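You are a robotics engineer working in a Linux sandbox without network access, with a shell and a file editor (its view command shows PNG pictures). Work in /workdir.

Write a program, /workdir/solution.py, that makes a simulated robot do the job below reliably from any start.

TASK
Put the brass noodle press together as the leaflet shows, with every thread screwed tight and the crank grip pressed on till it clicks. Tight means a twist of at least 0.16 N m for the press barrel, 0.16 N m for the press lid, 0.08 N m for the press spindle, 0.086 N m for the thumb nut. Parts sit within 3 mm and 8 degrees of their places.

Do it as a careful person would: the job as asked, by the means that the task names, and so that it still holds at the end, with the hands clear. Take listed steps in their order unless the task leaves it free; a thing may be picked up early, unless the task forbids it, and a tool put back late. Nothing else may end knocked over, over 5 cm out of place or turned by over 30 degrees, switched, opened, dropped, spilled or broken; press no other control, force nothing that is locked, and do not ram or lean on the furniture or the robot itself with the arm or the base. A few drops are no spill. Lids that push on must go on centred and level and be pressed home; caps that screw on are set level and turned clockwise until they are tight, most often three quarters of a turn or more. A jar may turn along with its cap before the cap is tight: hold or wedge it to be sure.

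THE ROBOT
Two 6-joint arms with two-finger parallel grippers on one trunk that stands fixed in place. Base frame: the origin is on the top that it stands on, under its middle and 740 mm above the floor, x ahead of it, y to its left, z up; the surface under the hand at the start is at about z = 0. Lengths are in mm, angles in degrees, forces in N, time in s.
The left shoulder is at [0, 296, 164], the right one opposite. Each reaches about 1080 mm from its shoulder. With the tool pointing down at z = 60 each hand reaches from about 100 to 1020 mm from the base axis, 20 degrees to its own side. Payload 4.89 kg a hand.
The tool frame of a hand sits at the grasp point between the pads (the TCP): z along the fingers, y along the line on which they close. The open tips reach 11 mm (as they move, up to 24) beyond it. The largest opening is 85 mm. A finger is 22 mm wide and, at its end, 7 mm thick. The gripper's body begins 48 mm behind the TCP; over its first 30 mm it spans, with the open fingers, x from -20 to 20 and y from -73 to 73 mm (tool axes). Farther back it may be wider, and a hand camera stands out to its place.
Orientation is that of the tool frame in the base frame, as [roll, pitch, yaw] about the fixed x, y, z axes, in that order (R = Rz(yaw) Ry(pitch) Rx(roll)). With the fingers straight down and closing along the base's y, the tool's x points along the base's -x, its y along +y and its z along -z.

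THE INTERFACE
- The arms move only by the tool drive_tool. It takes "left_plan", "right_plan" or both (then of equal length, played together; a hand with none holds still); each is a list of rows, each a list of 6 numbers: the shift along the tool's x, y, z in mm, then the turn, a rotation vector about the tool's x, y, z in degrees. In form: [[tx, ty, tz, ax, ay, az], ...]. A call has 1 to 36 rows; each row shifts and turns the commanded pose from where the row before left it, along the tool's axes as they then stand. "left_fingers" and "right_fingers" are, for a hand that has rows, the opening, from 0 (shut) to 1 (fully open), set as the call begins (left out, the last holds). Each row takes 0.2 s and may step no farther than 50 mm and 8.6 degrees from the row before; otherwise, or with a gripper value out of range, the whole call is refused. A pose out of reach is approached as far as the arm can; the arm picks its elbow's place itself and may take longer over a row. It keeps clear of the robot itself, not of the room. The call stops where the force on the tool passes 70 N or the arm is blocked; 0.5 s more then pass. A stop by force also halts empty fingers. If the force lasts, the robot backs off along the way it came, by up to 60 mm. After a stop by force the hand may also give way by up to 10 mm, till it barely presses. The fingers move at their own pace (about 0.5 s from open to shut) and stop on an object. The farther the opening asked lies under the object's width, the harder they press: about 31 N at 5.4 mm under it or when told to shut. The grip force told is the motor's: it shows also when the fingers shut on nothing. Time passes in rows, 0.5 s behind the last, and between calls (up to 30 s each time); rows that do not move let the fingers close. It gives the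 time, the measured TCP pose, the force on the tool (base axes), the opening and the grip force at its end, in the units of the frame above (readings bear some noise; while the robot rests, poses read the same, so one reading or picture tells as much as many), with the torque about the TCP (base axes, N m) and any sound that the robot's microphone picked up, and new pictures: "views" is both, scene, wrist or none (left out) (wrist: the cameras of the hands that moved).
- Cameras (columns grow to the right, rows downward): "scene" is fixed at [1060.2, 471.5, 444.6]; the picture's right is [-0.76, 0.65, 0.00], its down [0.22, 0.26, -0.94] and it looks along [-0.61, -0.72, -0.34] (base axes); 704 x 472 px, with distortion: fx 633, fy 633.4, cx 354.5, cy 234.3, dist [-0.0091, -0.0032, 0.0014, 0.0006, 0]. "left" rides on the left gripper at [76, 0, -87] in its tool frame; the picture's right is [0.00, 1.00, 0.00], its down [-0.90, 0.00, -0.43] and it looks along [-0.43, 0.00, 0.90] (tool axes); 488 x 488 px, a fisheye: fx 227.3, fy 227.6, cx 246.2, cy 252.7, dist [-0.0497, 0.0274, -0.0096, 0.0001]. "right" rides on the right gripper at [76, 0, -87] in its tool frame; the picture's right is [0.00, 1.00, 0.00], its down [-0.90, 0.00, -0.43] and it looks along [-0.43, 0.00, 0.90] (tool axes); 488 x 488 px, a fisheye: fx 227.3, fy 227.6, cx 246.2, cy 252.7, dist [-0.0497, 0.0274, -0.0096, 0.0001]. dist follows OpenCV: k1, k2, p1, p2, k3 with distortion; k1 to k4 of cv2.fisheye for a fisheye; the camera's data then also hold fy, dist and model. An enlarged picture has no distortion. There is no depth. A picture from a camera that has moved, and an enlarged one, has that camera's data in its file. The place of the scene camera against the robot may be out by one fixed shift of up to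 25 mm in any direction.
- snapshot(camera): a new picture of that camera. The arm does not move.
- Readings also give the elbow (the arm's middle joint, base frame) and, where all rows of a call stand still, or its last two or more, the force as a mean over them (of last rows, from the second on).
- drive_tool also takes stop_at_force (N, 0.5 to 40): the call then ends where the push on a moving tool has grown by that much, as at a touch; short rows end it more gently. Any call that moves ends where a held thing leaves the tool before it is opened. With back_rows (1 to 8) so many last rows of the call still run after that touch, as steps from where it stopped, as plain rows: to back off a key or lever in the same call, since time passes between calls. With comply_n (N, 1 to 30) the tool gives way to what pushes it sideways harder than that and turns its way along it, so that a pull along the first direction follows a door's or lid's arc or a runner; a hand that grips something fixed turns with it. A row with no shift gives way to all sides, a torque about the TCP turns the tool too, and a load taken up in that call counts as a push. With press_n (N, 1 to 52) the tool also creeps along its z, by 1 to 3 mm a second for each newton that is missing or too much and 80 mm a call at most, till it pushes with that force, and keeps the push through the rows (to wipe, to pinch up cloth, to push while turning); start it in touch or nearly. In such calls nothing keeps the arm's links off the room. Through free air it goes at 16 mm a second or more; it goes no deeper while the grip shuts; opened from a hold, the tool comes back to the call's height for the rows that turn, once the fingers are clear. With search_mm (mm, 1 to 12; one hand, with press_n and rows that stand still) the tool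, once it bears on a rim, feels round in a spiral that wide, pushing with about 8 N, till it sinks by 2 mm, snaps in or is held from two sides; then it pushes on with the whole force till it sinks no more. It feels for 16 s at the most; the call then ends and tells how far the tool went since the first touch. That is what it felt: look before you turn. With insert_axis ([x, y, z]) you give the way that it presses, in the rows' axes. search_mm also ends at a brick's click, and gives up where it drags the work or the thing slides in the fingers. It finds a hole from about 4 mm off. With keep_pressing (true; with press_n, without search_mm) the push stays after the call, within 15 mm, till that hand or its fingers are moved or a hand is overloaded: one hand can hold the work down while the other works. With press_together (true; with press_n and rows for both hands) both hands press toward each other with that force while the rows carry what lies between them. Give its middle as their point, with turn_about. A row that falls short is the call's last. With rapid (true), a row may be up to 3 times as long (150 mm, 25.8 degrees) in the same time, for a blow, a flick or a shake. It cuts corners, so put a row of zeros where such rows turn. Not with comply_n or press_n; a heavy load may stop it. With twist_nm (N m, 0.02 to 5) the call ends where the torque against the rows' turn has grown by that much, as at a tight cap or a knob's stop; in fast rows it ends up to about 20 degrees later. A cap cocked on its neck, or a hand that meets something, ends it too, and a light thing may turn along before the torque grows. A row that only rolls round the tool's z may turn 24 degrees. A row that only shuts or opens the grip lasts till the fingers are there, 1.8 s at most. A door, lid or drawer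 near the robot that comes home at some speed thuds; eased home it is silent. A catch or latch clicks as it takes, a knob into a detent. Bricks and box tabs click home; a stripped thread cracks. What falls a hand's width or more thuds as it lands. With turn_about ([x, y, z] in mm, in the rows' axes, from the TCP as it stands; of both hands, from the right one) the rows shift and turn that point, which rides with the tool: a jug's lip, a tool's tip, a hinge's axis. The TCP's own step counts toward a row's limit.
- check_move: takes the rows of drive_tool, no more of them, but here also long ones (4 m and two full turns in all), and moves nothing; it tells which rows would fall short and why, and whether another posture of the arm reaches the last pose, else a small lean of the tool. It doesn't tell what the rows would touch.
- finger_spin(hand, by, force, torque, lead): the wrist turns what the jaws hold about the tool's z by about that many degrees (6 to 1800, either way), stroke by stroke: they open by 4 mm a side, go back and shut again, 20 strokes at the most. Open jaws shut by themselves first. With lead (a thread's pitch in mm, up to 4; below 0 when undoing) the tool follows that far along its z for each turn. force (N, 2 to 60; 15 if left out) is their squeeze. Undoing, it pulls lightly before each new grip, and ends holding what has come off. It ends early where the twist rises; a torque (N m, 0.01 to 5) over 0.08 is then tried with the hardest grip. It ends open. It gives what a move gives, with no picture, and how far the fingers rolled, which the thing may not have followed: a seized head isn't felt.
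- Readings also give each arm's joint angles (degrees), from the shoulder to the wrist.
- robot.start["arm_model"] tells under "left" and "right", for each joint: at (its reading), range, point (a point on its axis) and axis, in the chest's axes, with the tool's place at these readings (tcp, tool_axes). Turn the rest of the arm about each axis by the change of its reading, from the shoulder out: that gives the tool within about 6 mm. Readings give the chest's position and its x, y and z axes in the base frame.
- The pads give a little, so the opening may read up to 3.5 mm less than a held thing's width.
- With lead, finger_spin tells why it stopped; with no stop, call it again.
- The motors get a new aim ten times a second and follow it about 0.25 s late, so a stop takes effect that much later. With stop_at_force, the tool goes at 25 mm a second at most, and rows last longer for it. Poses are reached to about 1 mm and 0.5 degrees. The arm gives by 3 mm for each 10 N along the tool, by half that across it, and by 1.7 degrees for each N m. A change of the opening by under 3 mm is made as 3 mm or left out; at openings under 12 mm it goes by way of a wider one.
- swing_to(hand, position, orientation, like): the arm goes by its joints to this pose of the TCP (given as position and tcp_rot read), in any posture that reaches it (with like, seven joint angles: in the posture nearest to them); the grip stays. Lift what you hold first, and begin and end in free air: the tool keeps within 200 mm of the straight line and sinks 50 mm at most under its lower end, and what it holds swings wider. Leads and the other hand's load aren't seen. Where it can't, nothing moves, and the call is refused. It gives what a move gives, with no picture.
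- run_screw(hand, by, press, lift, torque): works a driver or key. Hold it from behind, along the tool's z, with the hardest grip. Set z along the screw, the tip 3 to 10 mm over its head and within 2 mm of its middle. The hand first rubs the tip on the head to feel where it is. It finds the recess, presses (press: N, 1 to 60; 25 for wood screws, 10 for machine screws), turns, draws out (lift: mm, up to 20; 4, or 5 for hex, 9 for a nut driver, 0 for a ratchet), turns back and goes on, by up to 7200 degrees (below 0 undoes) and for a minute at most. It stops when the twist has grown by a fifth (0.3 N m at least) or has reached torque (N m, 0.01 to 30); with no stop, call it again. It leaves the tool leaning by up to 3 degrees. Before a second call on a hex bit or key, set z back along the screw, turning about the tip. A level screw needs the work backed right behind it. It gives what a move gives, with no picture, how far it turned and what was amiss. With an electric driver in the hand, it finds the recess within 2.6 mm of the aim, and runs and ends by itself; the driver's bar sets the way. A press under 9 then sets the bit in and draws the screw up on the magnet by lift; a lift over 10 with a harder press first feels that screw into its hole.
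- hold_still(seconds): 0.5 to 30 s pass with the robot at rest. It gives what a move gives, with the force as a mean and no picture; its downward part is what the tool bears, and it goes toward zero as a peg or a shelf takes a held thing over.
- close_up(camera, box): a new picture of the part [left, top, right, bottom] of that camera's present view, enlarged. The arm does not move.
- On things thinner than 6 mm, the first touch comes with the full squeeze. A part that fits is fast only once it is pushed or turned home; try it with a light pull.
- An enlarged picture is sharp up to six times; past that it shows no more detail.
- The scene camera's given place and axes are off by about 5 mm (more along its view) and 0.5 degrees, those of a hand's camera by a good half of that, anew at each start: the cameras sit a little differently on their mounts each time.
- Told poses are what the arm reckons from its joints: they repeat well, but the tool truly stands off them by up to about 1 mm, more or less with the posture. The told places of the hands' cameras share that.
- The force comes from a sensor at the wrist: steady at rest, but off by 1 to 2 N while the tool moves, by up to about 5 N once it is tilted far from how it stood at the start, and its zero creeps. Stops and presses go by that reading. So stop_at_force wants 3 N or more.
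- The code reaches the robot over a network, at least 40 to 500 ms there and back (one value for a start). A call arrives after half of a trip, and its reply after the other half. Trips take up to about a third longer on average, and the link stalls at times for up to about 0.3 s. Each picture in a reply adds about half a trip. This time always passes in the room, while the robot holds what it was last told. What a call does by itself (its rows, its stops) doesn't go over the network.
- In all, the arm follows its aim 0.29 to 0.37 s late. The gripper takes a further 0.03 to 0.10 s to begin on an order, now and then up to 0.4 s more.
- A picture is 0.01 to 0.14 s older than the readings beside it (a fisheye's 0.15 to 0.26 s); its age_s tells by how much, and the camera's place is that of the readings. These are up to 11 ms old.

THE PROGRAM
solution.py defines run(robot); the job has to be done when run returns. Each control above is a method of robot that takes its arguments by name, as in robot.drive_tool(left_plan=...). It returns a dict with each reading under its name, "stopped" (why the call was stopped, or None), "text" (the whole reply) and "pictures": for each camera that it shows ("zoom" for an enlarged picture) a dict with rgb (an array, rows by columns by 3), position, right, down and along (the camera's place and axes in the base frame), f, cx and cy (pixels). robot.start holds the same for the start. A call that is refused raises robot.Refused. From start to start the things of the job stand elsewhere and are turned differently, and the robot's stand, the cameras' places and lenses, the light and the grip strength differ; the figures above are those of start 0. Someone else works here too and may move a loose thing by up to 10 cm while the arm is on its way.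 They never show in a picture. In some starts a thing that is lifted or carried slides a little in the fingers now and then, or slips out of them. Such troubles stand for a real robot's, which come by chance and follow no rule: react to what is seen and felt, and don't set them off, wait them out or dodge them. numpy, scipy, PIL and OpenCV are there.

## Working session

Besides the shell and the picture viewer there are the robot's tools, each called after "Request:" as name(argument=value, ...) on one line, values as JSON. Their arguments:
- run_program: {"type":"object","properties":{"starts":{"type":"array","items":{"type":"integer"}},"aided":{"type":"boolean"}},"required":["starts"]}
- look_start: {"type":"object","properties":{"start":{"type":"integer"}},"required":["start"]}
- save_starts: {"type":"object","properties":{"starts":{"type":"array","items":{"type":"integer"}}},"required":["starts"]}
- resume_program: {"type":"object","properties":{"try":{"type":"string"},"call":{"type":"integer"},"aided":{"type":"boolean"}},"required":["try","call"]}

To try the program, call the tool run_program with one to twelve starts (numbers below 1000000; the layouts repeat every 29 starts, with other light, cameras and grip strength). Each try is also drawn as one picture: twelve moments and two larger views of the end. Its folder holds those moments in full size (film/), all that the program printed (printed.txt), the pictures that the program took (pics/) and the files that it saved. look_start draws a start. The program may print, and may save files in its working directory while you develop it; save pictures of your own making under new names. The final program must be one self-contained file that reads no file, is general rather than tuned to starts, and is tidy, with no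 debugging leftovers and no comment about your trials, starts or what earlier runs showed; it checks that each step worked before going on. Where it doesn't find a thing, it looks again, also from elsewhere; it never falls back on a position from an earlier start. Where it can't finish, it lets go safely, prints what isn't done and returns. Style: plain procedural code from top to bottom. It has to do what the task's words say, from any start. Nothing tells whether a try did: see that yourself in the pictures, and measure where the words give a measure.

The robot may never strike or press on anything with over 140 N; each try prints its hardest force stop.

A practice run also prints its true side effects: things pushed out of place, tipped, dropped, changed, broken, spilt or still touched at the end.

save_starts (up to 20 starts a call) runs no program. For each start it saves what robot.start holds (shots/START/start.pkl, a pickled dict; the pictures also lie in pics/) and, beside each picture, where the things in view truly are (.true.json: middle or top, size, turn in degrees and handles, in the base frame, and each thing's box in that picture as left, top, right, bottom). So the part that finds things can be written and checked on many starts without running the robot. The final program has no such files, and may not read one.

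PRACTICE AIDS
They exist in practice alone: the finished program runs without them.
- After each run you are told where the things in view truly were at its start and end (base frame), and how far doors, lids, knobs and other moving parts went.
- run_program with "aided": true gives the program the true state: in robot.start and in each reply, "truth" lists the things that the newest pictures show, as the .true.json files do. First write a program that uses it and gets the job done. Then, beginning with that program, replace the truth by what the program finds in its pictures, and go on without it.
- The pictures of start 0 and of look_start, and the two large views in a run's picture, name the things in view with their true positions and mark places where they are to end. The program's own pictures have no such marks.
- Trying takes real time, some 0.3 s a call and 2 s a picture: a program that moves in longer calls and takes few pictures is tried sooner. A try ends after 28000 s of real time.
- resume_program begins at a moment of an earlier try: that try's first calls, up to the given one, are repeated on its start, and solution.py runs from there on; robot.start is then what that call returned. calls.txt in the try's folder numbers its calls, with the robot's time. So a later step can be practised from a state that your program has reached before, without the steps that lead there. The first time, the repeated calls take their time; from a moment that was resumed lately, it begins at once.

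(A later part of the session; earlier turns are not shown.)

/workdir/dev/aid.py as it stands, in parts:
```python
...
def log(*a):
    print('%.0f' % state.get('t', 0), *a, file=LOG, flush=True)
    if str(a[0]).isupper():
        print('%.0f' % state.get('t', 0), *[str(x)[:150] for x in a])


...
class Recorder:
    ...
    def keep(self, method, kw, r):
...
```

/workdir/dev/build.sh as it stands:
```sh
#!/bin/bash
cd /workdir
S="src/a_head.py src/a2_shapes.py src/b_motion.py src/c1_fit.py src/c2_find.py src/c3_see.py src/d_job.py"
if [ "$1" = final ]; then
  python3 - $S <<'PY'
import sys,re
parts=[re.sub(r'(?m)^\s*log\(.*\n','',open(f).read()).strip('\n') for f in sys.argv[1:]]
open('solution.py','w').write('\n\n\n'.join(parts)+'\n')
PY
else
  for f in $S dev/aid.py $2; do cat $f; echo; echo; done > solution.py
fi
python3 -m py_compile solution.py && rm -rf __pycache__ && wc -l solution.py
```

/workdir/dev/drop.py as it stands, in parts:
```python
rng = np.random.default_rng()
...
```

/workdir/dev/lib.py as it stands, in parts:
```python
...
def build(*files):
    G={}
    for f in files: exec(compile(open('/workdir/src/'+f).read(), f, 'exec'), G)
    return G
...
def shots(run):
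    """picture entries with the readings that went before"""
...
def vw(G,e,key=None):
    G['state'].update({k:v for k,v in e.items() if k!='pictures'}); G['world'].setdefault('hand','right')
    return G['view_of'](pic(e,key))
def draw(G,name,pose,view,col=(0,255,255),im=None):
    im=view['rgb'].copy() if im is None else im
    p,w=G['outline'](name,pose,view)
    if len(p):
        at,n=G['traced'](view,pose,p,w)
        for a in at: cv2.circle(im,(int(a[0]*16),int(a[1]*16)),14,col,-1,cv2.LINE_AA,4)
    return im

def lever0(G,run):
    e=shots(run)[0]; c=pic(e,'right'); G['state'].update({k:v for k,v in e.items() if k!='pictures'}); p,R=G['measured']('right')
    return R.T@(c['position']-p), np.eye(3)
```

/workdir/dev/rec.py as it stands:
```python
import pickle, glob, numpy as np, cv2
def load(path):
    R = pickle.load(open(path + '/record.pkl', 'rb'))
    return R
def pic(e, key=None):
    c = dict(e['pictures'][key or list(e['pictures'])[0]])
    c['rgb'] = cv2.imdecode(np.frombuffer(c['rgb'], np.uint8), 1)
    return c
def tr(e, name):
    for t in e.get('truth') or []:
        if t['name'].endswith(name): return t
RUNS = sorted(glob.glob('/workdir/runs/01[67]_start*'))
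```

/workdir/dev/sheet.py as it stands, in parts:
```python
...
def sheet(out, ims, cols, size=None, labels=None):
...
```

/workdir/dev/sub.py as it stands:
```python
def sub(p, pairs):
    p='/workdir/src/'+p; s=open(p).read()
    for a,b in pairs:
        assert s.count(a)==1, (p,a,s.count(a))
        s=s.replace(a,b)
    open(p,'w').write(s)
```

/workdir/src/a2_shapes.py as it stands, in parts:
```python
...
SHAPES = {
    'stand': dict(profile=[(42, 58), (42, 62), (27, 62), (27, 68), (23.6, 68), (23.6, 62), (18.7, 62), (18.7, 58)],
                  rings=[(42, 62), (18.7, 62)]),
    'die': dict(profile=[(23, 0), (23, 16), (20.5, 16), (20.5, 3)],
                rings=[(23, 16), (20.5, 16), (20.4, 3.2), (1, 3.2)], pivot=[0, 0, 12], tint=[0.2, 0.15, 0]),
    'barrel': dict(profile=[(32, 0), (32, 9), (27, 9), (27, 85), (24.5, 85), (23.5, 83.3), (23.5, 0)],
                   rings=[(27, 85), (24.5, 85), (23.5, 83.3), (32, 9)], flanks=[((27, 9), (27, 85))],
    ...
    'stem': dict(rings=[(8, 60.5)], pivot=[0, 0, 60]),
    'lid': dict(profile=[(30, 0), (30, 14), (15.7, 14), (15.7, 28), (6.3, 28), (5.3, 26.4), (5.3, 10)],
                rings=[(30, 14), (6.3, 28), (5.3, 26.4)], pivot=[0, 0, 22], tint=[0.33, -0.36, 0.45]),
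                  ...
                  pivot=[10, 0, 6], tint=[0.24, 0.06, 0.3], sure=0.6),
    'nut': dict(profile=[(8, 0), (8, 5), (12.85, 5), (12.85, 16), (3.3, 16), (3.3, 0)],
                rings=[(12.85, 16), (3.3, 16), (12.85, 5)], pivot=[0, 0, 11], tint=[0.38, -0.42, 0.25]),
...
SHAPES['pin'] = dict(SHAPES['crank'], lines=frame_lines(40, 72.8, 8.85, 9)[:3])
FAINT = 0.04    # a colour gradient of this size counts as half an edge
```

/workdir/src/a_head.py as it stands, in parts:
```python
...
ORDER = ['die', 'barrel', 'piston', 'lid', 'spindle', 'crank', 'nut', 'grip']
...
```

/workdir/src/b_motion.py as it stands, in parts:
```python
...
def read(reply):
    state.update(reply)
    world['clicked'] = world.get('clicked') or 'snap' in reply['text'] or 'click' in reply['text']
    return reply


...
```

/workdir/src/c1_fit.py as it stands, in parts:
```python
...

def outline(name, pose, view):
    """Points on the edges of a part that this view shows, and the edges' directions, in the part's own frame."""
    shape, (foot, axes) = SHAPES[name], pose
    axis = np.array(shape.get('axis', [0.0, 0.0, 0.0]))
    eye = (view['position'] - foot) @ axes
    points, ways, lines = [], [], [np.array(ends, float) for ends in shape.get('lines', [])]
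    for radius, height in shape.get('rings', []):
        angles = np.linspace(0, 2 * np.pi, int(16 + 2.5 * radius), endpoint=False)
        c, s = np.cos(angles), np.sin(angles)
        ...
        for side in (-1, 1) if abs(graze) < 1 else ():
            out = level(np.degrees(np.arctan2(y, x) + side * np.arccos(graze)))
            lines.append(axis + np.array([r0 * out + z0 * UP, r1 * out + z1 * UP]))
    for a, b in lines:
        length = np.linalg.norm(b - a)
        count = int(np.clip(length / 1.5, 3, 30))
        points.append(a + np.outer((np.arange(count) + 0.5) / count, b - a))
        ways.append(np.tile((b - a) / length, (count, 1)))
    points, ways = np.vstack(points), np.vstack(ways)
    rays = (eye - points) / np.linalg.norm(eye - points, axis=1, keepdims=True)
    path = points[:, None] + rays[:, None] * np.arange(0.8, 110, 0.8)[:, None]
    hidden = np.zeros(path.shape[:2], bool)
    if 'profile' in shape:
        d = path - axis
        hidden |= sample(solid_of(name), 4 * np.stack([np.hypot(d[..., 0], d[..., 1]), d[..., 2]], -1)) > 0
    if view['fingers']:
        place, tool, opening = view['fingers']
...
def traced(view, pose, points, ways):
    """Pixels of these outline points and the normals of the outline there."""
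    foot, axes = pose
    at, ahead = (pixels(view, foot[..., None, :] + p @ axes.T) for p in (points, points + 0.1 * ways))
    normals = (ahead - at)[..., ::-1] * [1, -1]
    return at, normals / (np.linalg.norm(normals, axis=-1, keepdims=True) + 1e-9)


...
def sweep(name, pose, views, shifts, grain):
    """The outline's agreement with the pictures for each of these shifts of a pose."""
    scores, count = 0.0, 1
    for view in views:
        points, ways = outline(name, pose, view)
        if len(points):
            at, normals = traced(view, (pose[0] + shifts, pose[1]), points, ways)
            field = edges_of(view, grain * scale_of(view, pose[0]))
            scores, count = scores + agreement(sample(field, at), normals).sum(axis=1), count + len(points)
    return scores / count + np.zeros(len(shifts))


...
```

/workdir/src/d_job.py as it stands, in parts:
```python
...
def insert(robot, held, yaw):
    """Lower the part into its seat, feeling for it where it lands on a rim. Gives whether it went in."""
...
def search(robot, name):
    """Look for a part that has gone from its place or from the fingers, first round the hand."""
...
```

```bash
cd /workdir; cat > dev/t_drop.py <<'EOF'
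import sys; sys.path.insert(0,'/workdir/dev')
from lib import *
names=sys.argv[1].split(',')
ims=[];labs=[]
for s in (0,1,7,8,9,11):
    S=[e for e in shots('/workdir/runs/021_start%d'%s) if e['tag'].startswith('drop')]
    for n in names:
        E=[e for e in S if e['tag']=='drop '+n]
        if not E: continue
        t=tr(E[0],n)
        if t and t['tilt']>3:
            for e in E[1:3]:
                ims.append(pic(e)['rgb']); labs.append('%d %s %s'%(s,n,t['tilt']))
print(len(ims))
sheet('/workdir/tmp/s.png',ims,6,260,labs)
EOF
python3 dev/t_drop.py barrel,piston,lid,nut,crank; python3 -c "
import sys; sys.path.insert(0,'dev')
from lib import *
S=shots('/workdir/runs/021_start1')
print(S[-1]['truth'])
print(pic(S[-1])['rgb'].shape)
"
```

```text
20
[{'name': 'noodle die', 'centre': [509.0, -357.0, 20.0], 'size': [46.0, 46.0, 16.0], 'yaw': 13.0, 'tilt': 0, 'foot_top_z': [12.0, 28.0]}, {'name': 'press piston', 'centre': [512.0, -2.0, 29.0], 'size': [46.0, 46.0, 60.0], 'yaw': -141.0, 'tilt': 107, 'foot_top_z': [-11.0, 68.0]}, {'name': 'press crank', 'centre': [564.0, 65.0, 43.0], 'size': [85.0, 18.0, 31.0], 'yaw': 87.0, 'tilt': 23, 'foot_top_z': [12.0, 73.0]}, {'name': 'press barrel', 'centre': [628.0, -364.0, 42.0], 'size': [64.0, 64.0, 85.0], 'yaw': 95.0, 'tilt': 94, 'foot_top_z': [2.0, 81.0]}, {'name': 'press lid', 'centre': [537.0, -260.0, 26.0], 'size': [60.0, 60.0, 28.0], 'yaw': 49.0, 'tilt': 0, 'foot_top_z': [12.0, 40.0]}, {'name': 'press spindle', 'centre': [640.0, 130.0, 25.0], 'size': [26.0, 26.0, 60.0], 'yaw': 105.0, 'tilt': 90, 'foot_top_z': [9.0, 41.0]}, {'name': 'thumb nut', 'centre': [567.0, 53.0, 22.0], 'size': [26.0, 25.0, 16.0], 'yaw': -68.0, 'tilt': 23, 'foot_top_z': [8.0, 36.0]}, {'name': 'crank grip', 'centre': [569.0, -230.0, 29.0], 'size': [23.0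, 23.0, 40.0], 'yaw': 30.0, 'tilt': 67, 'foot_top_z': [8.0, 50.0]}, {'name': 'press stand', 'centre': [565.0, -160.0, 40.0], 'size': [120.0, 120.0, 56.0], 'yaw': 90.0, 'tilt': 0, 'foot_top_z': [12.0, 68.0]}, {'name': 'tambi press work board', 'centre': [555.0, -160.0, 20.0], 'size': [720.0, 340.0, 40.0], 'yaw': 90.0, 'tilt': 0, 'foot_top_z': [0.0, 40.0]}, {'name': 'tambi press leaflet', 'centre': [267.0, -115.0, 133.0], 'size': [420.0, 193.0, 265.0], 'yaw': 96.0, 'tilt': 0, 'foot_top_z': [0.0, 265.0]}]
(488, 488, 3)
```

View /workdir/tmp/s.png

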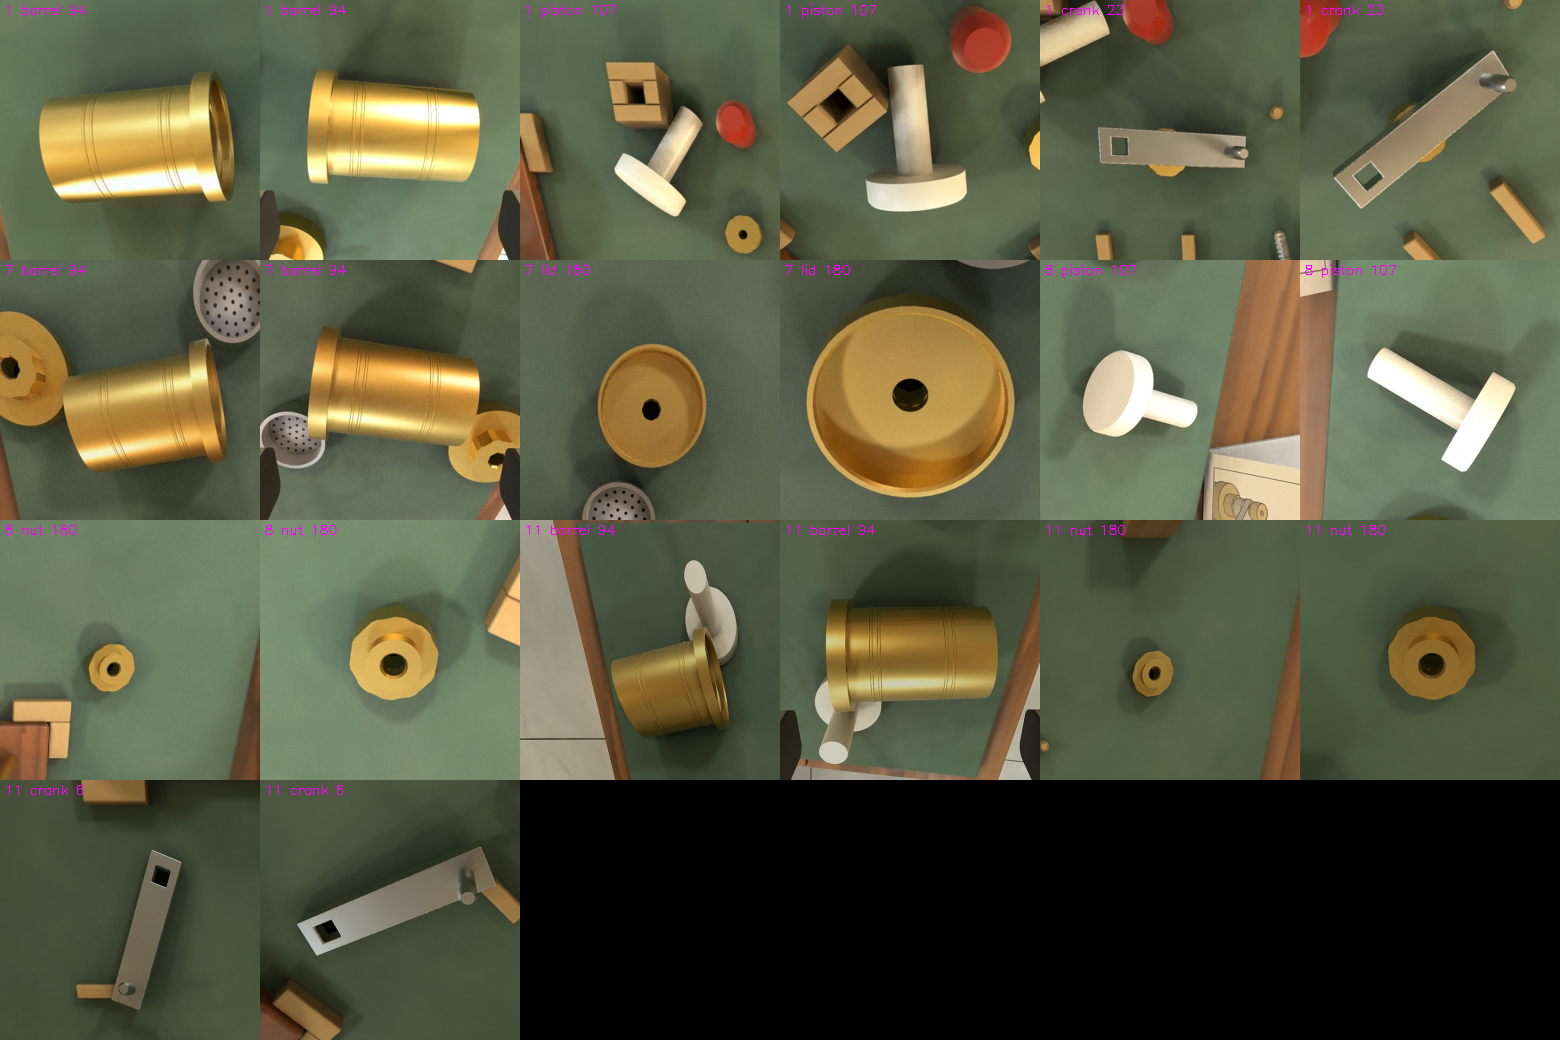

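```bash
cd /workdir; python3 dev/t_drop.py spindle,grip; grep -h "LOST\|SLID\|FALLEN" runs/01[89]_*/log.txt runs/020_*/log.txt | cut -c1-170
```

```text
23
174 LOST lid [689. -92. 167.] foot [689. -92. 126.] stopped in row 5 (right hand): the held thing left the tool; the commanded pose is now the measured one
191 SLID lid [ 0.2  0.2 -6.2] lean 0.2 0.78 2
396 LOST nut [361.  64. 214.] foot [361.  64. 182.] stopped in row 7 (right hand): the held thing left the tool; the commanded pose is now the measured one
411 SLID nut [ 0.2 -0.  -3.5] lean 0.2 0.58 2
353 LOST crank [636.   9. 173.] foot [635.  -0. 146.] stopped in row 5 (right hand): the held thing left the tool; the commanded pose is now the measured one
378 LOST crank [ 565. -151.  232.] foot [ 565. -160.  206.] stopped in row 4 (right hand): the force on the tool changed by as much as was asked; the commanded pose now l
408 LOST crank [617. -18. 212.] foot [624. -11. 185.] stopped in row 7 (right hand): the held thing left the tool; the commanded pose is now the measured one
171 LOST lid [ 452. -112.  173.] foot [ 453. -111.  132.] stopped in row 5 (right hand): the held thing left the tool; the commanded pose is now the measured one
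391 LOST nut [554. -79. 242.] foot [554. -79. 211.] stopped in row 10 (right hand): the held thing left the tool; the commanded pose is now the measured one
255 SLID spindle [-0.1  0.2 -0.4] lean 0.4 0.5 1
73 LOST barrel [ 687. -103.  169.] foot [ 687. -103.   87.] stopped in row 5 (right hand): the held thing left the tool; the commanded pose is now the measured one
364 SLID crank [ 1.1  0.4 -1.5] lean 1.0 0.8 2
361 LOST crank [590. -95. 237.] foot [ 591. -105.  210.] stopped in row 12 (right hand): the held thing left the tool; the commanded pose is now the measured one
386 FALLEN crank [595.  -58.8  10.6] lean 0.0 0.56 0.58 err [-0.4  1.  -1.4] tilt 0
449 LOST nut [545.  14. 191.] foot [545.  14. 160.] stopped in row 6 (right hand): the held thing left the tool; the commanded pose is now the measured one
534 LOST grip [567. -96. 268.] foot [567. -95. 222.] stopped in row 12 (right hand): the held thing left the tool; the commanded pose is now the measured one
57 LOST die [ 462. -158.  107.] foot [ 462. -158.   77.] stopped in row 5 (right hand): the held thing left the tool; the commanded pose is now the measured one
69 FALLEN die [ 428.2 -156.    13. ] lean 0.0 0.69 0.72 err [-0.8 -1.   1. ] tilt 0
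234 SLID spindle [ 0.2  1.  -5.3] lean 0.3 0.61 2
48 SLID die [ 0.3 -0.4 -4.9] lean 0.3 0.93 2
152 LOST piston [545. -93. 232.] foot [546. -94. 158.] stopped in row 9 (right hand): the held thing left the tool; the commanded pose is now the measured one
174 FALLEN piston [ 581.6 -124.3   12. ] lean 0.0 0.56 0.54 err [ 0.6 -0.3  0. ] tilt 0
305 SLID spindle [ 0.2 -0.3 -3.7] lean 0.5 0.74 2
```

View /workdir/tmp/s.png

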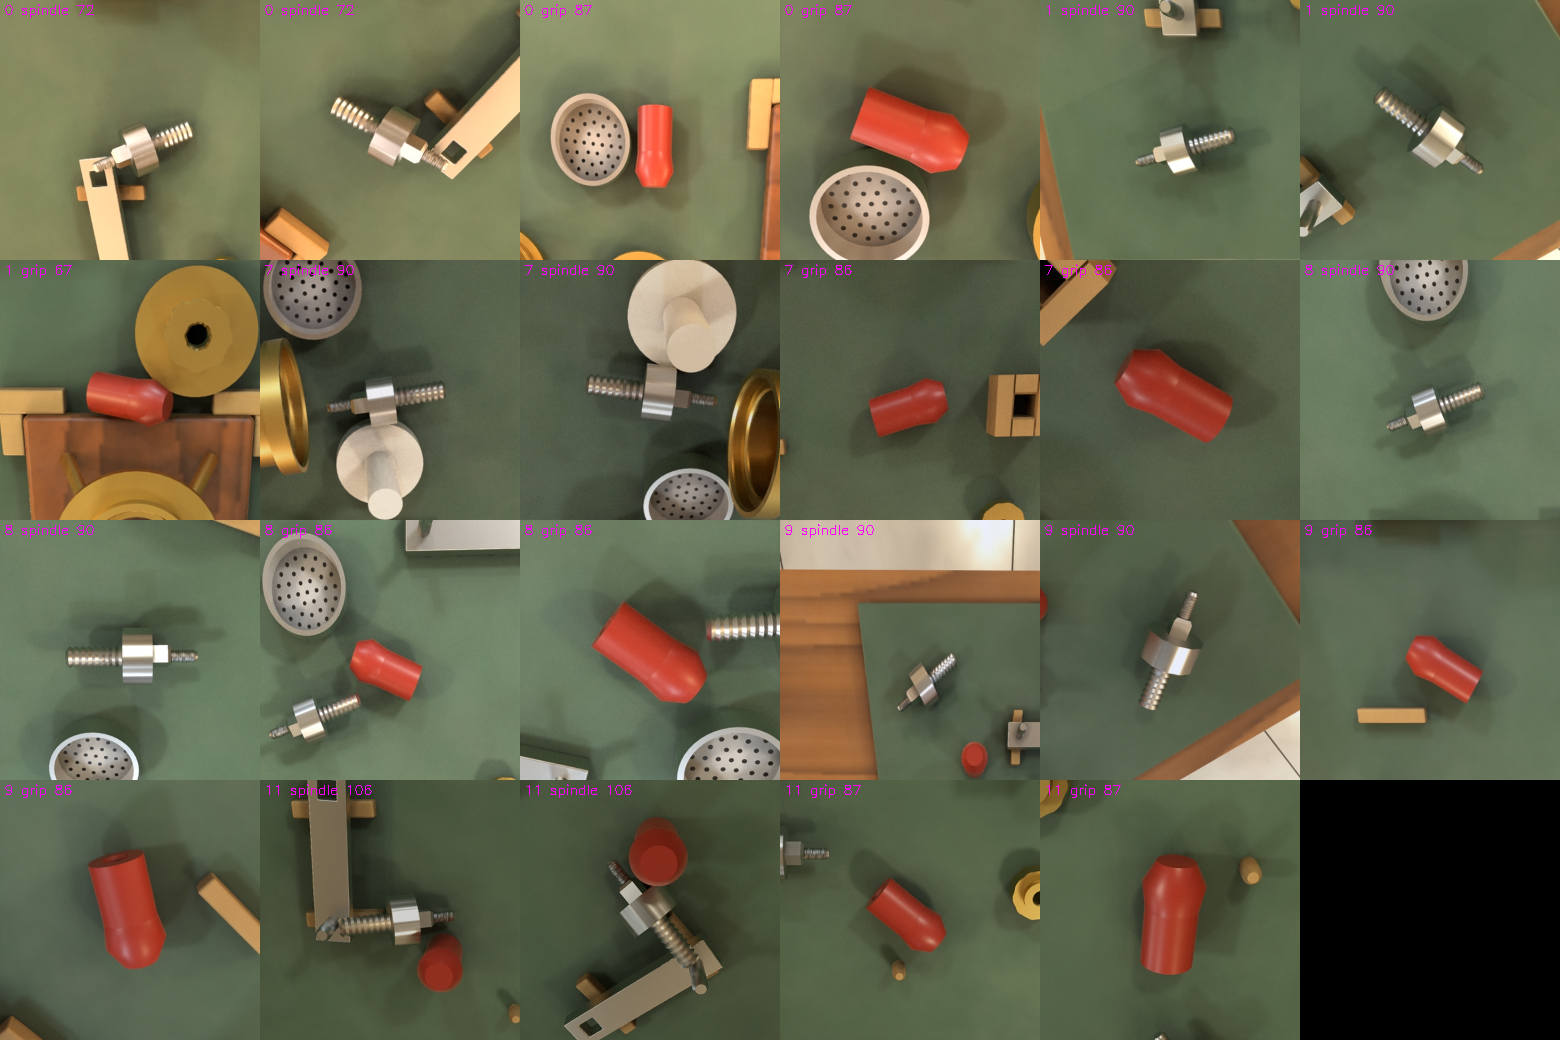

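```bash
cd /workdir; cp -r src tmp/src_before_topple; cat dev/sub.py; cat > tmp/e.py <<'EOF'
import sys; sys.path.insert(0,'/workdir/dev')
from sub import sub
sub('src/a2_shapes.py',[
("profile=[(32, 0), (32, 9), (27, 9), (27, 85), (24.5, 85), (23.5, 83.3), (23.5, 0)],",
 "profile=[(23.5, 7), (27.5, 7), (27.5, 0), (32, 0), (32, 9), (27, 9), (27, 85), (24.5, 85),\n                            (23.5, 83.3), (23.5, 7)],"),
("profile=[(30, 0), (30, 14), (15.7, 14), (15.7, 28), (6.3, 28), (5.3, 26.4), (5.3, 10)],",
 "profile=[(5.3, 10), (27.5, 10), (27.5, 0), (30, 0), (30, 14), (15.7, 14), (15.7, 28), (6.3, 28),\n                         (5.3, 26.4), (5.3, 10)],"),
("profile=[(8, 0), (8, 5),","profile=[(3.3, 0), (8, 0), (8, 5),"),
("FAINT = 0.04","""for part_name in ORDER:
    corners = SHAPES[part_name]['profile']
    SHAPES['whole ' + part_name] = dict(SHAPES[part_name], rings=sorted(set(corners)),
                                        flanks=[(a, b) for a, b in zip(corners, corners[1:]) if b[1] > a[1] + 3])
FAINT = 0.04"""),
])
sub('src/c1_fit.py',[
("def outline(name, pose, view):","def outline(name, pose, view, every=1):"),
("points, ways = np.vstack(points), np.vstack(ways)","points, ways = np.vstack(points)[::every], np.vstack(ways)[::every]"),
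("""        points, ways = outline(name, pose, view)
        if len(points):
            at, normals = traced(view, (pose[0] + shifts""","""        points, ways = outline(name, pose, view, 1 + int(grain))
        if len(points):
            at, normals = traced(view, (pose[0] + shifts"""),
])
EOF
python3 tmp/e.py
cat >> dev/lib.py <<'EOF'

SRC=('a_head.py','a2_shapes.py','b_motion.py','c1_fit.py','c2_find.py','c3_see.py','d_job.py')
def full(run):
    import re
    G=build(*[f for f in sorted(os.listdir('/workdir/src')) if f.endswith('.py')]); G['log']=lambda *a:None; G['miss']=lambda *a:None
    txt=open(run+'/log.txt').read(); c=np.array(re.search(r'calibrate \[([^\]]*)\]',txt).group(1).split(),float)
    e0,_=lever0(G,run); W=G['world']; W['hand']='right'
    W['mount']=(e0+c[:3],G['Rotation'].from_rotvec(c[3:6],degrees=True).as_matrix())
    S=shots(run); cam=pic(S[0],'right'); p,tool=G['measured']('right')
    W['lens']=dict(cam,axes=tool.T@G['camera_axes'](cam),size=len(cam['rgb']))
    W['base']={h:np.array(S[0]['chest position'])+S[0]['arm_model'][h]['point'][0] for h in('left','right')}
    W['target']=np.r_[c[6:8],0]; G['places']['stand']=(W['target'],np.eye(3))
    m=re.search(r'board \(array\(\[([^\]]*)\]\), (?:np.float64\()?([-\d.]+)',txt)
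    W['board']=(np.array(m.group(1).split(','),float),float(m.group(2)))
    m=re.findall(r'leaflet \[([^\]]*)\] ([-\d.]+)',txt)
    if m: W['leaflet']=G['leaflet_points'](np.array(m[-1][0].split(),float),float(m[-1][1]))
    return G
EOF
cat > dev/t_any.py <<'EOF'
import sys,time; sys.path.insert(0,'/workdir/dev')
from lib import *
from scipy.spatial.transform import Rotation
def attitudes(name):
    if name=='crank': pairs=[(yaw,lean) for lean in range(-24,25,12) for yaw in range(0,360,6)]
    else: pairs=[(yaw,lean) for lean in range(0,181,10) for yaw in np.linspace(0,360,1+int(35*np.sin(np.radians(lean))),endpoint=False)]
    return Rotation.from_euler('ZY',pairs,degrees=True).as_matrix()
def anyfit(G,name,point,views,grain=float(os.environ.get('GRAIN',2))):
    steps=np.arange(-18,19,3.0)
    shifts=np.vstack([G['flat_grid'](steps,steps,z).reshape(-1,3) for z in (12,20,28)])
    found=[]
    for axes in attitudes(name):
        b=G['balls_of'](name,(np.zeros(3),axes))
        foot=np.r_[point[:2]-(b[:,:2].min(0)+b[:,:2].max(0))/2,-(b[:,2]-b[:,3]).min()]
        sc=G['sweep']('whole '+name,(foot,axes),views,shifts,grain)
        found.append((sc.max(),foot+shifts[sc.argmax()],axes))
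    found.sort(key=lambda f:-f[0]); keep=[]
    for f in found:
        if all(np.trace(f[2].T@k[2])<2.7 if name=='crank' else f[2][:,2]@k[2][:,2]<0.9 for k in keep): keep.append(f)
        if len(keep)==5: break
    out=[]
    for f in keep:
        pose,share=G['locate']('whole '+name,f[1:],views,[3,3,4,6,6,3*(name=='crank')])
        n=sum(len(G['outline']('whole '+name,pose,v)[0]) for v in views)
        out.append((f[0],pose,share,n))
    return out
if __name__=='__main__':
  names=sys.argv[1].split(','); ims=[];labs=[]; rng=np.random.default_rng(0)
  for s in (0,1,7,8,9,11):
    run='/workdir/runs/021_start%d'%s; G=full(run)
    for n in names:
        E=[e for e in shots(run) if e['tag']=='drop '+n]
        if len(E)<4: continue
        t=tr(E[0],n); views=[vw(G,e) for e in E[2:4]]
        c=np.array(t['centre']); t0=time.time()
        out=anyfit(G,n,c+np.r_[rng.uniform(-8,8,2),0],views)
        print(s,n,t['tilt'],'%.0fs'%(time.time()-t0),' | '.join('%.2f L%.0f s%.2f n%d'%(o[0],G['lean_of'](o[1][1]),o[2],o[3]) for o in out))
        best=max(out,key=lambda o:(o[2]-0.3)*o[3]); pose=best[1]
        mid=pose[0]+pose[1]@([31.3,0,15.5] if n=='crank' else [0,0,G['PARTS'][n]['bulk'][-1][1]/2])
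        print('     best lean %.1f err'%G['lean_of'](pose[1]),(mid-c).round(1))
        ims.append(draw(G,'whole '+n,pose,views[0])); labs.append('%d %s'%(s,n))
  sheet('/workdir/tmp/s_%s.png'%names[0],ims,6,260,labs)
EOF
(python3 dev/t_any.py spindle,grip,nut,crank > tmp/o1.txt 2>&1 &); python3 dev/t_any.py barrel,piston,lid,die > tmp/o2.txt 2>&1; sleep 5; cat tmp/o1.txt tmp/o2.txt
```

```text
def sub(p, pairs):
    p='/workdir/src/'+p; s=open(p).read()
    for a,b in pairs:
        assert s.count(a)==1, (p,a,s.count(a))
        s=s.replace(a,b)
    open(p,'w').write(s)
Traceback (most recent call last):
  File "/workdir/dev/t_any.py", line 30, in <module>
    run='/workdir/runs/021_start%d'%s; G=full(run)
                                         ~~~~^^^^^
  File "/workdir/dev/lib.py", line 36, in full
    G=build(*[f for f in sorted(os.listdir('/workdir/src')) if f.endswith('.py')]); G['log']=lambda *a:None; G['miss']=lambda *a:None
  File "/workdir/dev/lib.py", line 6, in build
    for f in files: exec(compile(open('/workdir/src/'+f).read(), f, 'exec'), G)
                    ~~~~^^^^^^^^^^^^^^^^^^^^^^^^^^^^^^^^^^^^^^^^^^^^^^^^^^^^^^^
  File "a2_shapes.py", line 27, in <module>
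NameError: name 'CRANK_ARM' is not defined
Traceback (most recent call last):
  File "/workdir/dev/t_any.py", line 30, in <module>
    run='/workdir/runs/021_start%d'%s; G=full(run)
                                         ~~~~^^^^^
  File "/workdir/dev/lib.py", line 36, in full
    G=build(*[f for f in sorted(os.listdir('/workdir/src')) if f.endswith('.py')]); G['log']=lambda *a:None; G['miss']=lambda *a:None
  File "/workdir/dev/lib.py", line 6, in build
    for f in files: exec(compile(open('/workdir/src/'+f).read(), f, 'exec'), G)
                    ~~~~^^^^^^^^^^^^^^^^^^^^^^^^^^^^^^^^^^^^^^^^^^^^^^^^^^^^^^^
  File "a2_shapes.py", line 27, in <module>
NameError: name 'CRANK_ARM' is not definedTraceback (most recent call last):
  File "/workdir/tmp/e.py", line 3, in <module>
    sub('src/a2_shapes.py',[
    ~~~^^^^^^^^^^^^^^^^^^^^^
    ("profile=[(32, 0), (32, 9), (27, 9), (27, 85), (24.5, 85), (23.5, 83.3), (23.5, 0)],",
    ^^^^^^^^^^^^^^^^^^^^^^^^^^^^^^^^^^^^^^^^^^^^^^^^^^^^^^^^^^^^^^^^^^^^^^^^^^^^^^^^^^^^^^^
    ...<8 lines>...
    FAINT = 0.04"""),
    ^^^^^^^^^^^^^^^^^
    ])
    ^^
  File "/workdir/dev/sub.py", line 2, in sub
    p='/workdir/src/'+p; s=open(p).read()
                           ~~~~^^^
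FileNotFoundError: [Errno 2] No such file or directory: '/workdir/src/src/a2_shapes.py'
```

```bash
cd /workdir; sed -i "s#sub('src/#sub('#" tmp/e.py; python3 tmp/e.py; mv src/a_head.py src/a1_head.py; sed -i 's/a_head/a1_head/' dev/*.py dev/build.sh
export OMP_NUM_THREADS=1 OPENBLAS_NUM_THREADS=1
python3 dev/t_any.py spindle,grip,nut,crank > tmp/o1.txt 2>&1 & python3 dev/t_any.py barrel,piston,lid,die > tmp/o2.txt 2>&1; wait; cat tmp/o1.txt tmp/o2.txt
```

```text
0 spindle 72 17s 0.34 L153 s0.12 n339 | 0.33 L65 s0.15 n475 | 0.32 L84 s0.12 n446 | 0.32 L136 s0.13 n343 | 0.32 L116 s0.14 n412
     best lean 136.3 err [16.9 -7.5  9.8]
0 grip 87 12s 0.50 L87 s0.60 n278 | 0.48 L113 s0.24 n310 | 0.45 L91 s0.26 n307 | 0.42 L160 s0.23 n251 | 0.41 L135 s0.26 n282
     best lean 87.3 err [ 0.1  0.5 -0.2]
0 nut 0 11s 0.82 L1 s0.75 n228 | 0.72 L23 s0.30 n206 | 0.72 L8 s0.44 n226 | 0.70 L4 s0.62 n225 | 0.69 L34 s0.25 n229
     best lean 1.4 err [ 0.6 -0.   0. ]
0 crank 0 27s 0.53 L0 s0.75 n368 | 0.49 L9 s0.27 n366 | 0.41 L27 s0.23 n363 | 0.30 L19 s0.17 n321 | 0.28 L3 s0.13 n369
     best lean 0.4 err [ 0.4 -0.  -0.6]
1 spindle 90 18s 0.37 L86 s0.25 n456 | 0.34 L104 s0.10 n443 | 0.34 L150 s0.14 n351 | 0.33 L147 s0.20 n328 | 0.33 L116 s0.16 n412
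     best lean 86.4 err [0.4 0.1 0.3]
1 crank 23 30s 0.53 L23 s0.72 n360 | 0.46 L23 s0.35 n367 | 0.39 L17 s0.18 n352 | 0.38 L27 s0.25 n365 | 0.30 L9 s0.14 n365
     best lean 22.9 err [ 0.6 -0.1 -0.3]
7 spindle 90 17s 0.36 L74 s0.16 n448 | 0.34 L93 s0.22 n448 | 0.34 L162 s0.18 n338 | 0.33 L155 s0.21 n303 | 0.33 L165 s0.20 n313
     best lean 155.3 err [19.8 -2.1 25.8]
7 grip 86 11s 0.53 L87 s0.66 n309 | 0.46 L127 s0.20 n306 | 0.46 L102 s0.25 n278 | 0.45 L130 s0.25 n299 | 0.43 L136 s0.27 n307
     best lean 86.5 err [-0.3  0.7 -0.2]
7 nut 0 11s 0.80 L1 s0.61 n226 | 0.73 L22 s0.30 n227 | 0.71 L22 s0.34 n209 | 0.67 L29 s0.32 n237 | 0.66 L24 s0.31 n228
     best lean 1.0 err [-0.4  0.4  0.5]
7 crank 0 25s 0.56 L0 s0.78 n367 | 0.49 L2 s0.40 n371 | 0.30 L27 s0.14 n368 | 0.28 L30 s0.20 n352 | 0.28 L31 s0.19 n355
     best lean 0.0 err [-0.2  0.3 -0.5]
8 spindle 90 16s 0.36 L119 s0.16 n416 | 0.35 L91 s0.31 n448 | 0.34 L165 s0.15 n337 | 0.34 L67 s0.13 n460 | 0.33 L103 s0.15 n433
     best lean 91.3 err [ 1.1 -1.2 -0.4]
8 grip 86 11s 0.50 L86 s0.61 n278 | 0.47 L102 s0.27 n293 | 0.45 L136 s0.26 n285 | 0.43 L156 s0.28 n255 | 0.43 L88 s0.29 n309
     best lean 85.9 err [ 1.4 -1.2 -0.5]
8 nut 180 11s 0.74 L3 s0.44 n229 | 0.69 L24 s0.31 n201 | 0.66 L21 s0.33 n229 | 0.65 L180 s0.65 n349 | 0.62 L11 s0.37 n227
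     best lean 179.9 err [ 1.5 -0.3 -0.8]
8 crank 0 29s 0.60 L1 s0.75 n368 | 0.44 L1 s0.41 n371 | 0.28 L27 s0.17 n361 | 0.28 L24 s0.13 n367 | 0.27 L30 s0.15 n349
     best lean 0.7 err [ 1.2 -1.2 -0.7]
9 spindle 90 17s 0.39 L102 s0.18 n454 | 0.37 L126 s0.15 n387 | 0.36 L153 s0.23 n309 | 0.35 L89 s0.28 n464 | 0.34 L107 s0.14 n387
     best lean 89.4 err [ 0.1 -0.8  0.2]
9 grip 86 12s 0.57 L87 s0.71 n312 | 0.54 L119 s0.31 n306 | 0.48 L153 s0.25 n258 | 0.47 L101 s0.26 n311 | 0.46 L64 s0.25 n295
     best lean 86.5 err [-0.5 -0.1 -0.3]
9 nut 0 11s 0.78 L1 s0.79 n225 | 0.70 L24 s0.38 n208 | 0.69 L5 s0.53 n222 | 0.69 L179 s0.42 n346 | 0.66 L45 s0.22 n241
     best lean 0.8 err [-0.3 -0.  -0. ]
9 crank 0 32s 0.53 L0 s0.79 n368 | 0.45 L2 s0.40 n370 | 0.29 L30 s0.14 n343 | 0.28 L11 s0.10 n366 | 0.28 L31 s0.15 n355
     best lean 0.0 err [ 0.2 -0.5 -0.8]
11 spindle 106 16s 0.41 L156 s0.22 n326 | 0.38 L144 s0.18 n324 | 0.37 L166 s0.24 n318 | 0.37 L65 s0.15 n434 | 0.36 L99 s0.17 n448
     best lean 165.6 err [-21.3  21.9  10.2]
11 grip 87 11s 0.58 L87 s0.68 n312 | 0.54 L147 s0.33 n270 | 0.52 L148 s0.20 n265 | 0.50 L122 s0.25 n289 | 0.49 L118 s0.22 n288
     best lean 87.4 err [ 0.6  0.9 -0.7]
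11 nut 180 11s 0.78 L1 s0.49 n228 | 0.70 L23 s0.36 n231 | 0.65 L27 s0.30 n233 | 0.65 L36 s0.32 n238 | 0.63 L180 s0.60 n349
     best lean 179.5 err [ 0.7  0.3 -0.3]
11 crank 6 27s 0.55 L7 s0.77 n368 | 0.45 L7 s0.38 n367 | 0.39 L20 s0.18 n365 | 0.29 L31 s0.17 n353 | 0.27 L25 s0.15 n356
     best lean 6.7 err [ 0.2  0.6 -0.2]
0 barrel 0 33s 0.87 L0 s0.81 n909 | 0.66 L180 s0.35 n916 | 0.50 L25 s0.22 n736 | 0.46 L23 s0.23 n818 | 0.45 L150 s0.17 n826
     best lean 0.1 err [ 0.1  0.4 -0.6]
0 piston 0 19s 0.72 L0 s0.81 n446 | 0.45 L23 s0.19 n469 | 0.45 L110 s0.16 n405 | 0.44 L23 s0.25 n467 | 0.41 L24 s0.26 n427
     best lean 0.0 err [ 0.5 -0.3  0.2]
0 lid 0 27s 0.71 L178 s0.25 n637 | 0.66 L0 s0.63 n626 | 0.63 L150 s0.25 n634 | 0.62 L152 s0.19 n610 | 0.59 L156 s0.19 n629
     best lean 0.3 err [-0.1 -0.3 -0. ]
0 die 0 13s 0.82 L180 s0.83 n249 | 0.77 L0 s0.88 n459 | 0.77 L165 s0.45 n242 | 0.77 L163 s0.44 n238 | 0.75 L147 s0.33 n253
     best lean 0.1 err [ 0.1 -0.  -0.1]
1 barrel 94 29s 0.52 L94 s0.72 n516 | 0.46 L85 s0.25 n669 | 0.40 L109 s0.12 n516 | 0.40 L56 s0.27 n753 | 0.38 L103 s0.13 n680
     best lean 93.9 err [0.2 0.3 0.1]
1 piston 107 18s 0.62 L107 s0.72 n476 | 0.44 L57 s0.15 n493 | 0.40 L83 s0.19 n454 | 0.38 L136 s0.21 n450 | 0.36 L5 s0.17 n447
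     best lean 107.0 err [0.2 0.  0.5]
1 lid 0 25s 0.66 L0 s0.64 n626 | 0.64 L179 s0.28 n638 | 0.56 L146 s0.18 n639 | 0.55 L147 s0.19 n627 | 0.52 L150 s0.19 n631
     best lean 0.5 err [ 0.6 -0.4 -0.3]
1 die 0 12s 0.81 L180 s0.84 n249 | 0.76 L0 s0.87 n458 | 0.74 L163 s0.46 n231 | 0.73 L148 s0.38 n252 | 0.70 L24 s0.39 n456
     best lean 0.1 err [ 0.7 -0.5  0. ]
7 barrel 94 27s 0.50 L94 s0.73 n504 | 0.45 L87 s0.40 n636 | 0.35 L84 s0.14 n757 | 0.34 L48 s0.18 n847 | 0.33 L60 s0.14 n847
     best lean 94.1 err [ 0.2  0.3 -0.1]
7 piston 0 17s 0.73 L0 s0.83 n447 | 0.45 L24 s0.26 n471 | 0.44 L27 s0.27 n470 | 0.43 L136 s0.17 n420 | 0.43 L150 s0.18 n404
     best lean 0.2 err [0.2 0.8 0.1]
7 lid 180 25s 0.80 L180 s0.75 n638 | 0.73 L166 s0.43 n631 | 0.70 L156 s0.33 n631 | 0.68 L167 s0.38 n638 | 0.61 L156 s0.33 n632
     best lean 179.8 err [-0.3  0.8  0.1]
7 die 0 12s 0.78 L175 s0.34 n249 | 0.77 L165 s0.42 n234 | 0.73 L0 s0.80 n459 | 0.69 L149 s0.32 n254 | 0.68 L147 s0.36 n248
     best lean 0.3 err [ 0.5  0.5 -0.1]
8 piston 107 18s 0.69 L107 s0.67 n408 | 0.43 L102 s0.18 n407 | 0.41 L70 s0.15 n517 | 0.38 L114 s0.20 n419 | 0.37 L107 s0.14 n471
     best lean 107.1 err [ 1.4 -1.  -0.6]
8 lid 0 25s 0.70 L173 s0.25 n643 | 0.69 L1 s0.59 n624 | 0.62 L150 s0.26 n617 | 0.62 L149 s0.24 n630 | 0.55 L150 s0.22 n628
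     best lean 0.6 err [ 1.9 -0.  -0.7]
8 die 0 13s 0.76 L180 s0.82 n248 | 0.73 L162 s0.50 n236 | 0.72 L13 s0.36 n458 | 0.70 L157 s0.31 n249 | 0.69 L13 s0.42 n456
     best lean 179.8 err [ 1.1 -1.1 -0.2]
9 piston 0 17s 0.78 L0 s0.87 n446 | 0.43 L24 s0.23 n467 | 0.42 L24 s0.17 n472 | 0.40 L166 s0.14 n402 | 0.40 L24 s0.20 n444
     best lean 0.1 err [-0.6  0.1 -0.1]
9 lid 0 24s 0.72 L179 s0.30 n635 | 0.66 L150 s0.20 n631 | 0.65 L0 s0.54 n624 | 0.62 L150 s0.23 n609 | 0.59 L155 s0.21 n632
     best lean 0.1 err [-0.8 -0.1  0.7]
9 die 0 12s 0.79 L163 s0.41 n238 | 0.79 L161 s0.44 n236 | 0.76 L14 s0.36 n456 | 0.74 L148 s0.41 n241 | 0.73 L166 s0.42 n245
     best lean 160.9 err [-0.3 -2.1  4.1]
11 barrel 94 28s 0.51 L117 s0.24 n511 | 0.51 L67 s0.33 n635 | 0.49 L94 s0.77 n518 | 0.44 L86 s0.27 n668 | 0.39 L66 s0.13 n839
     best lean 93.7 err [ 0.5 -0.3  0.3]
11 lid 0 22s 0.72 L179 s0.30 n637 | 0.69 L0 s0.66 n625 | 0.66 L149 s0.23 n633 | 0.62 L150 s0.22 n615 | 0.60 L145 s0.22 n626
     best lean 0.5 err [ 0.5  0.2 -0.1]
11 die 0 11s 0.80 L161 s0.48 n235 | 0.78 L180 s0.81 n249 | 0.77 L153 s0.53 n234 | 0.75 L13 s0.41 n458 | 0.73 L164 s0.43 n243
     best lean 179.8 err [ 0.7  0.1 -0.3]
```

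```bash
cd /workdir; cat > dev/t_sp.py <<'EOF'
import sys,time; sys.path.insert(0,'/workdir/dev')
from lib import *
from t_any import Rotation
import pickle
ims=[];labs=[]; P={}
for s in (0,1,7,8,9,11):
    run='/workdir/runs/021_start%d'%s; G=full(run); n='spindle'
    E=[e for e in shots(run) if e['tag']=='drop '+n]
    t=tr(E[0],n); views=[vw(G,e) for e in E[2:4]]; c=np.array(t['centre'])
    G['SHAPES']['t']=dict(G['SHAPES'][n],rings=[(12.9,26.4),(12.9,39.4)],flanks=[((4.7,1),(4.7,26)),((12.9,26.4),(12.9,39.4)),((2.8,49),(2.8,60))])
    best=[]
    for yaw in range(0,360,5):
        A=Rotation.from_euler('ZY',[yaw,t['tilt']],degrees=True).as_matrix()
        sh=G['flat_grid'](np.arange(-2,3.),np.arange(-2,3.),0).reshape(-1,3)
        sc=G['sweep']('t',(c-30*A[:,2],A),views,sh,0.9); best.append((sc.max(),yaw,c-30*A[:,2]+sh[sc.argmax()],A))
    b=max(best,key=lambda b:b[0]); pose,share=G['locate']('t',b[2:],views,[1.5,1.5,1.5,3,3,0])
    print(s,t['tilt'],b[:2],share,G['lean_of'](pose[1]),pose[0]+30*pose[1][:,2]-c); P[s]=pose
    ims.append(draw(G,'t',pose,views[0])); labs.append(s)
pickle.dump(P,open('/workdir/tmp/sp.pkl','wb'))
sheet('/workdir/tmp/s.png',ims,3,488,labs)
EOF
python3 dev/t_sp.py
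```

```text
0 72 (np.float64(0.4869700129265577), 20) 0.5543128296161876 71.49657255966052 [-0.50406003 -0.36826466 -0.5798204 ]
1 90 (np.float64(0.5305983997098994), 15) 0.6521860841154569 90.19234426218294 [-0.27385362 -0.1080358   0.15752143]
7 90 (np.float64(0.4615912937364975), 5) 0.4497514890633673 89.15687572732088 [ 0.24369321  1.01570531 -0.77833222]
8 90 (np.float64(0.42775979212337334), 20) 0.5078419019242811 89.73230240733224 [ 1.44666366 -1.15976989 -0.59987352]
9 90 (np.float64(0.5393371574393862), 125) 0.5328120927159751 90.28684585135775 [ 0.26047072 -0.83731777  0.08983024]
11 106 (np.float64(0.4900168257432193), 180) 0.573661859101345 106.45319340199673 [0.78008784 0.56374051 0.2174655 ]
```

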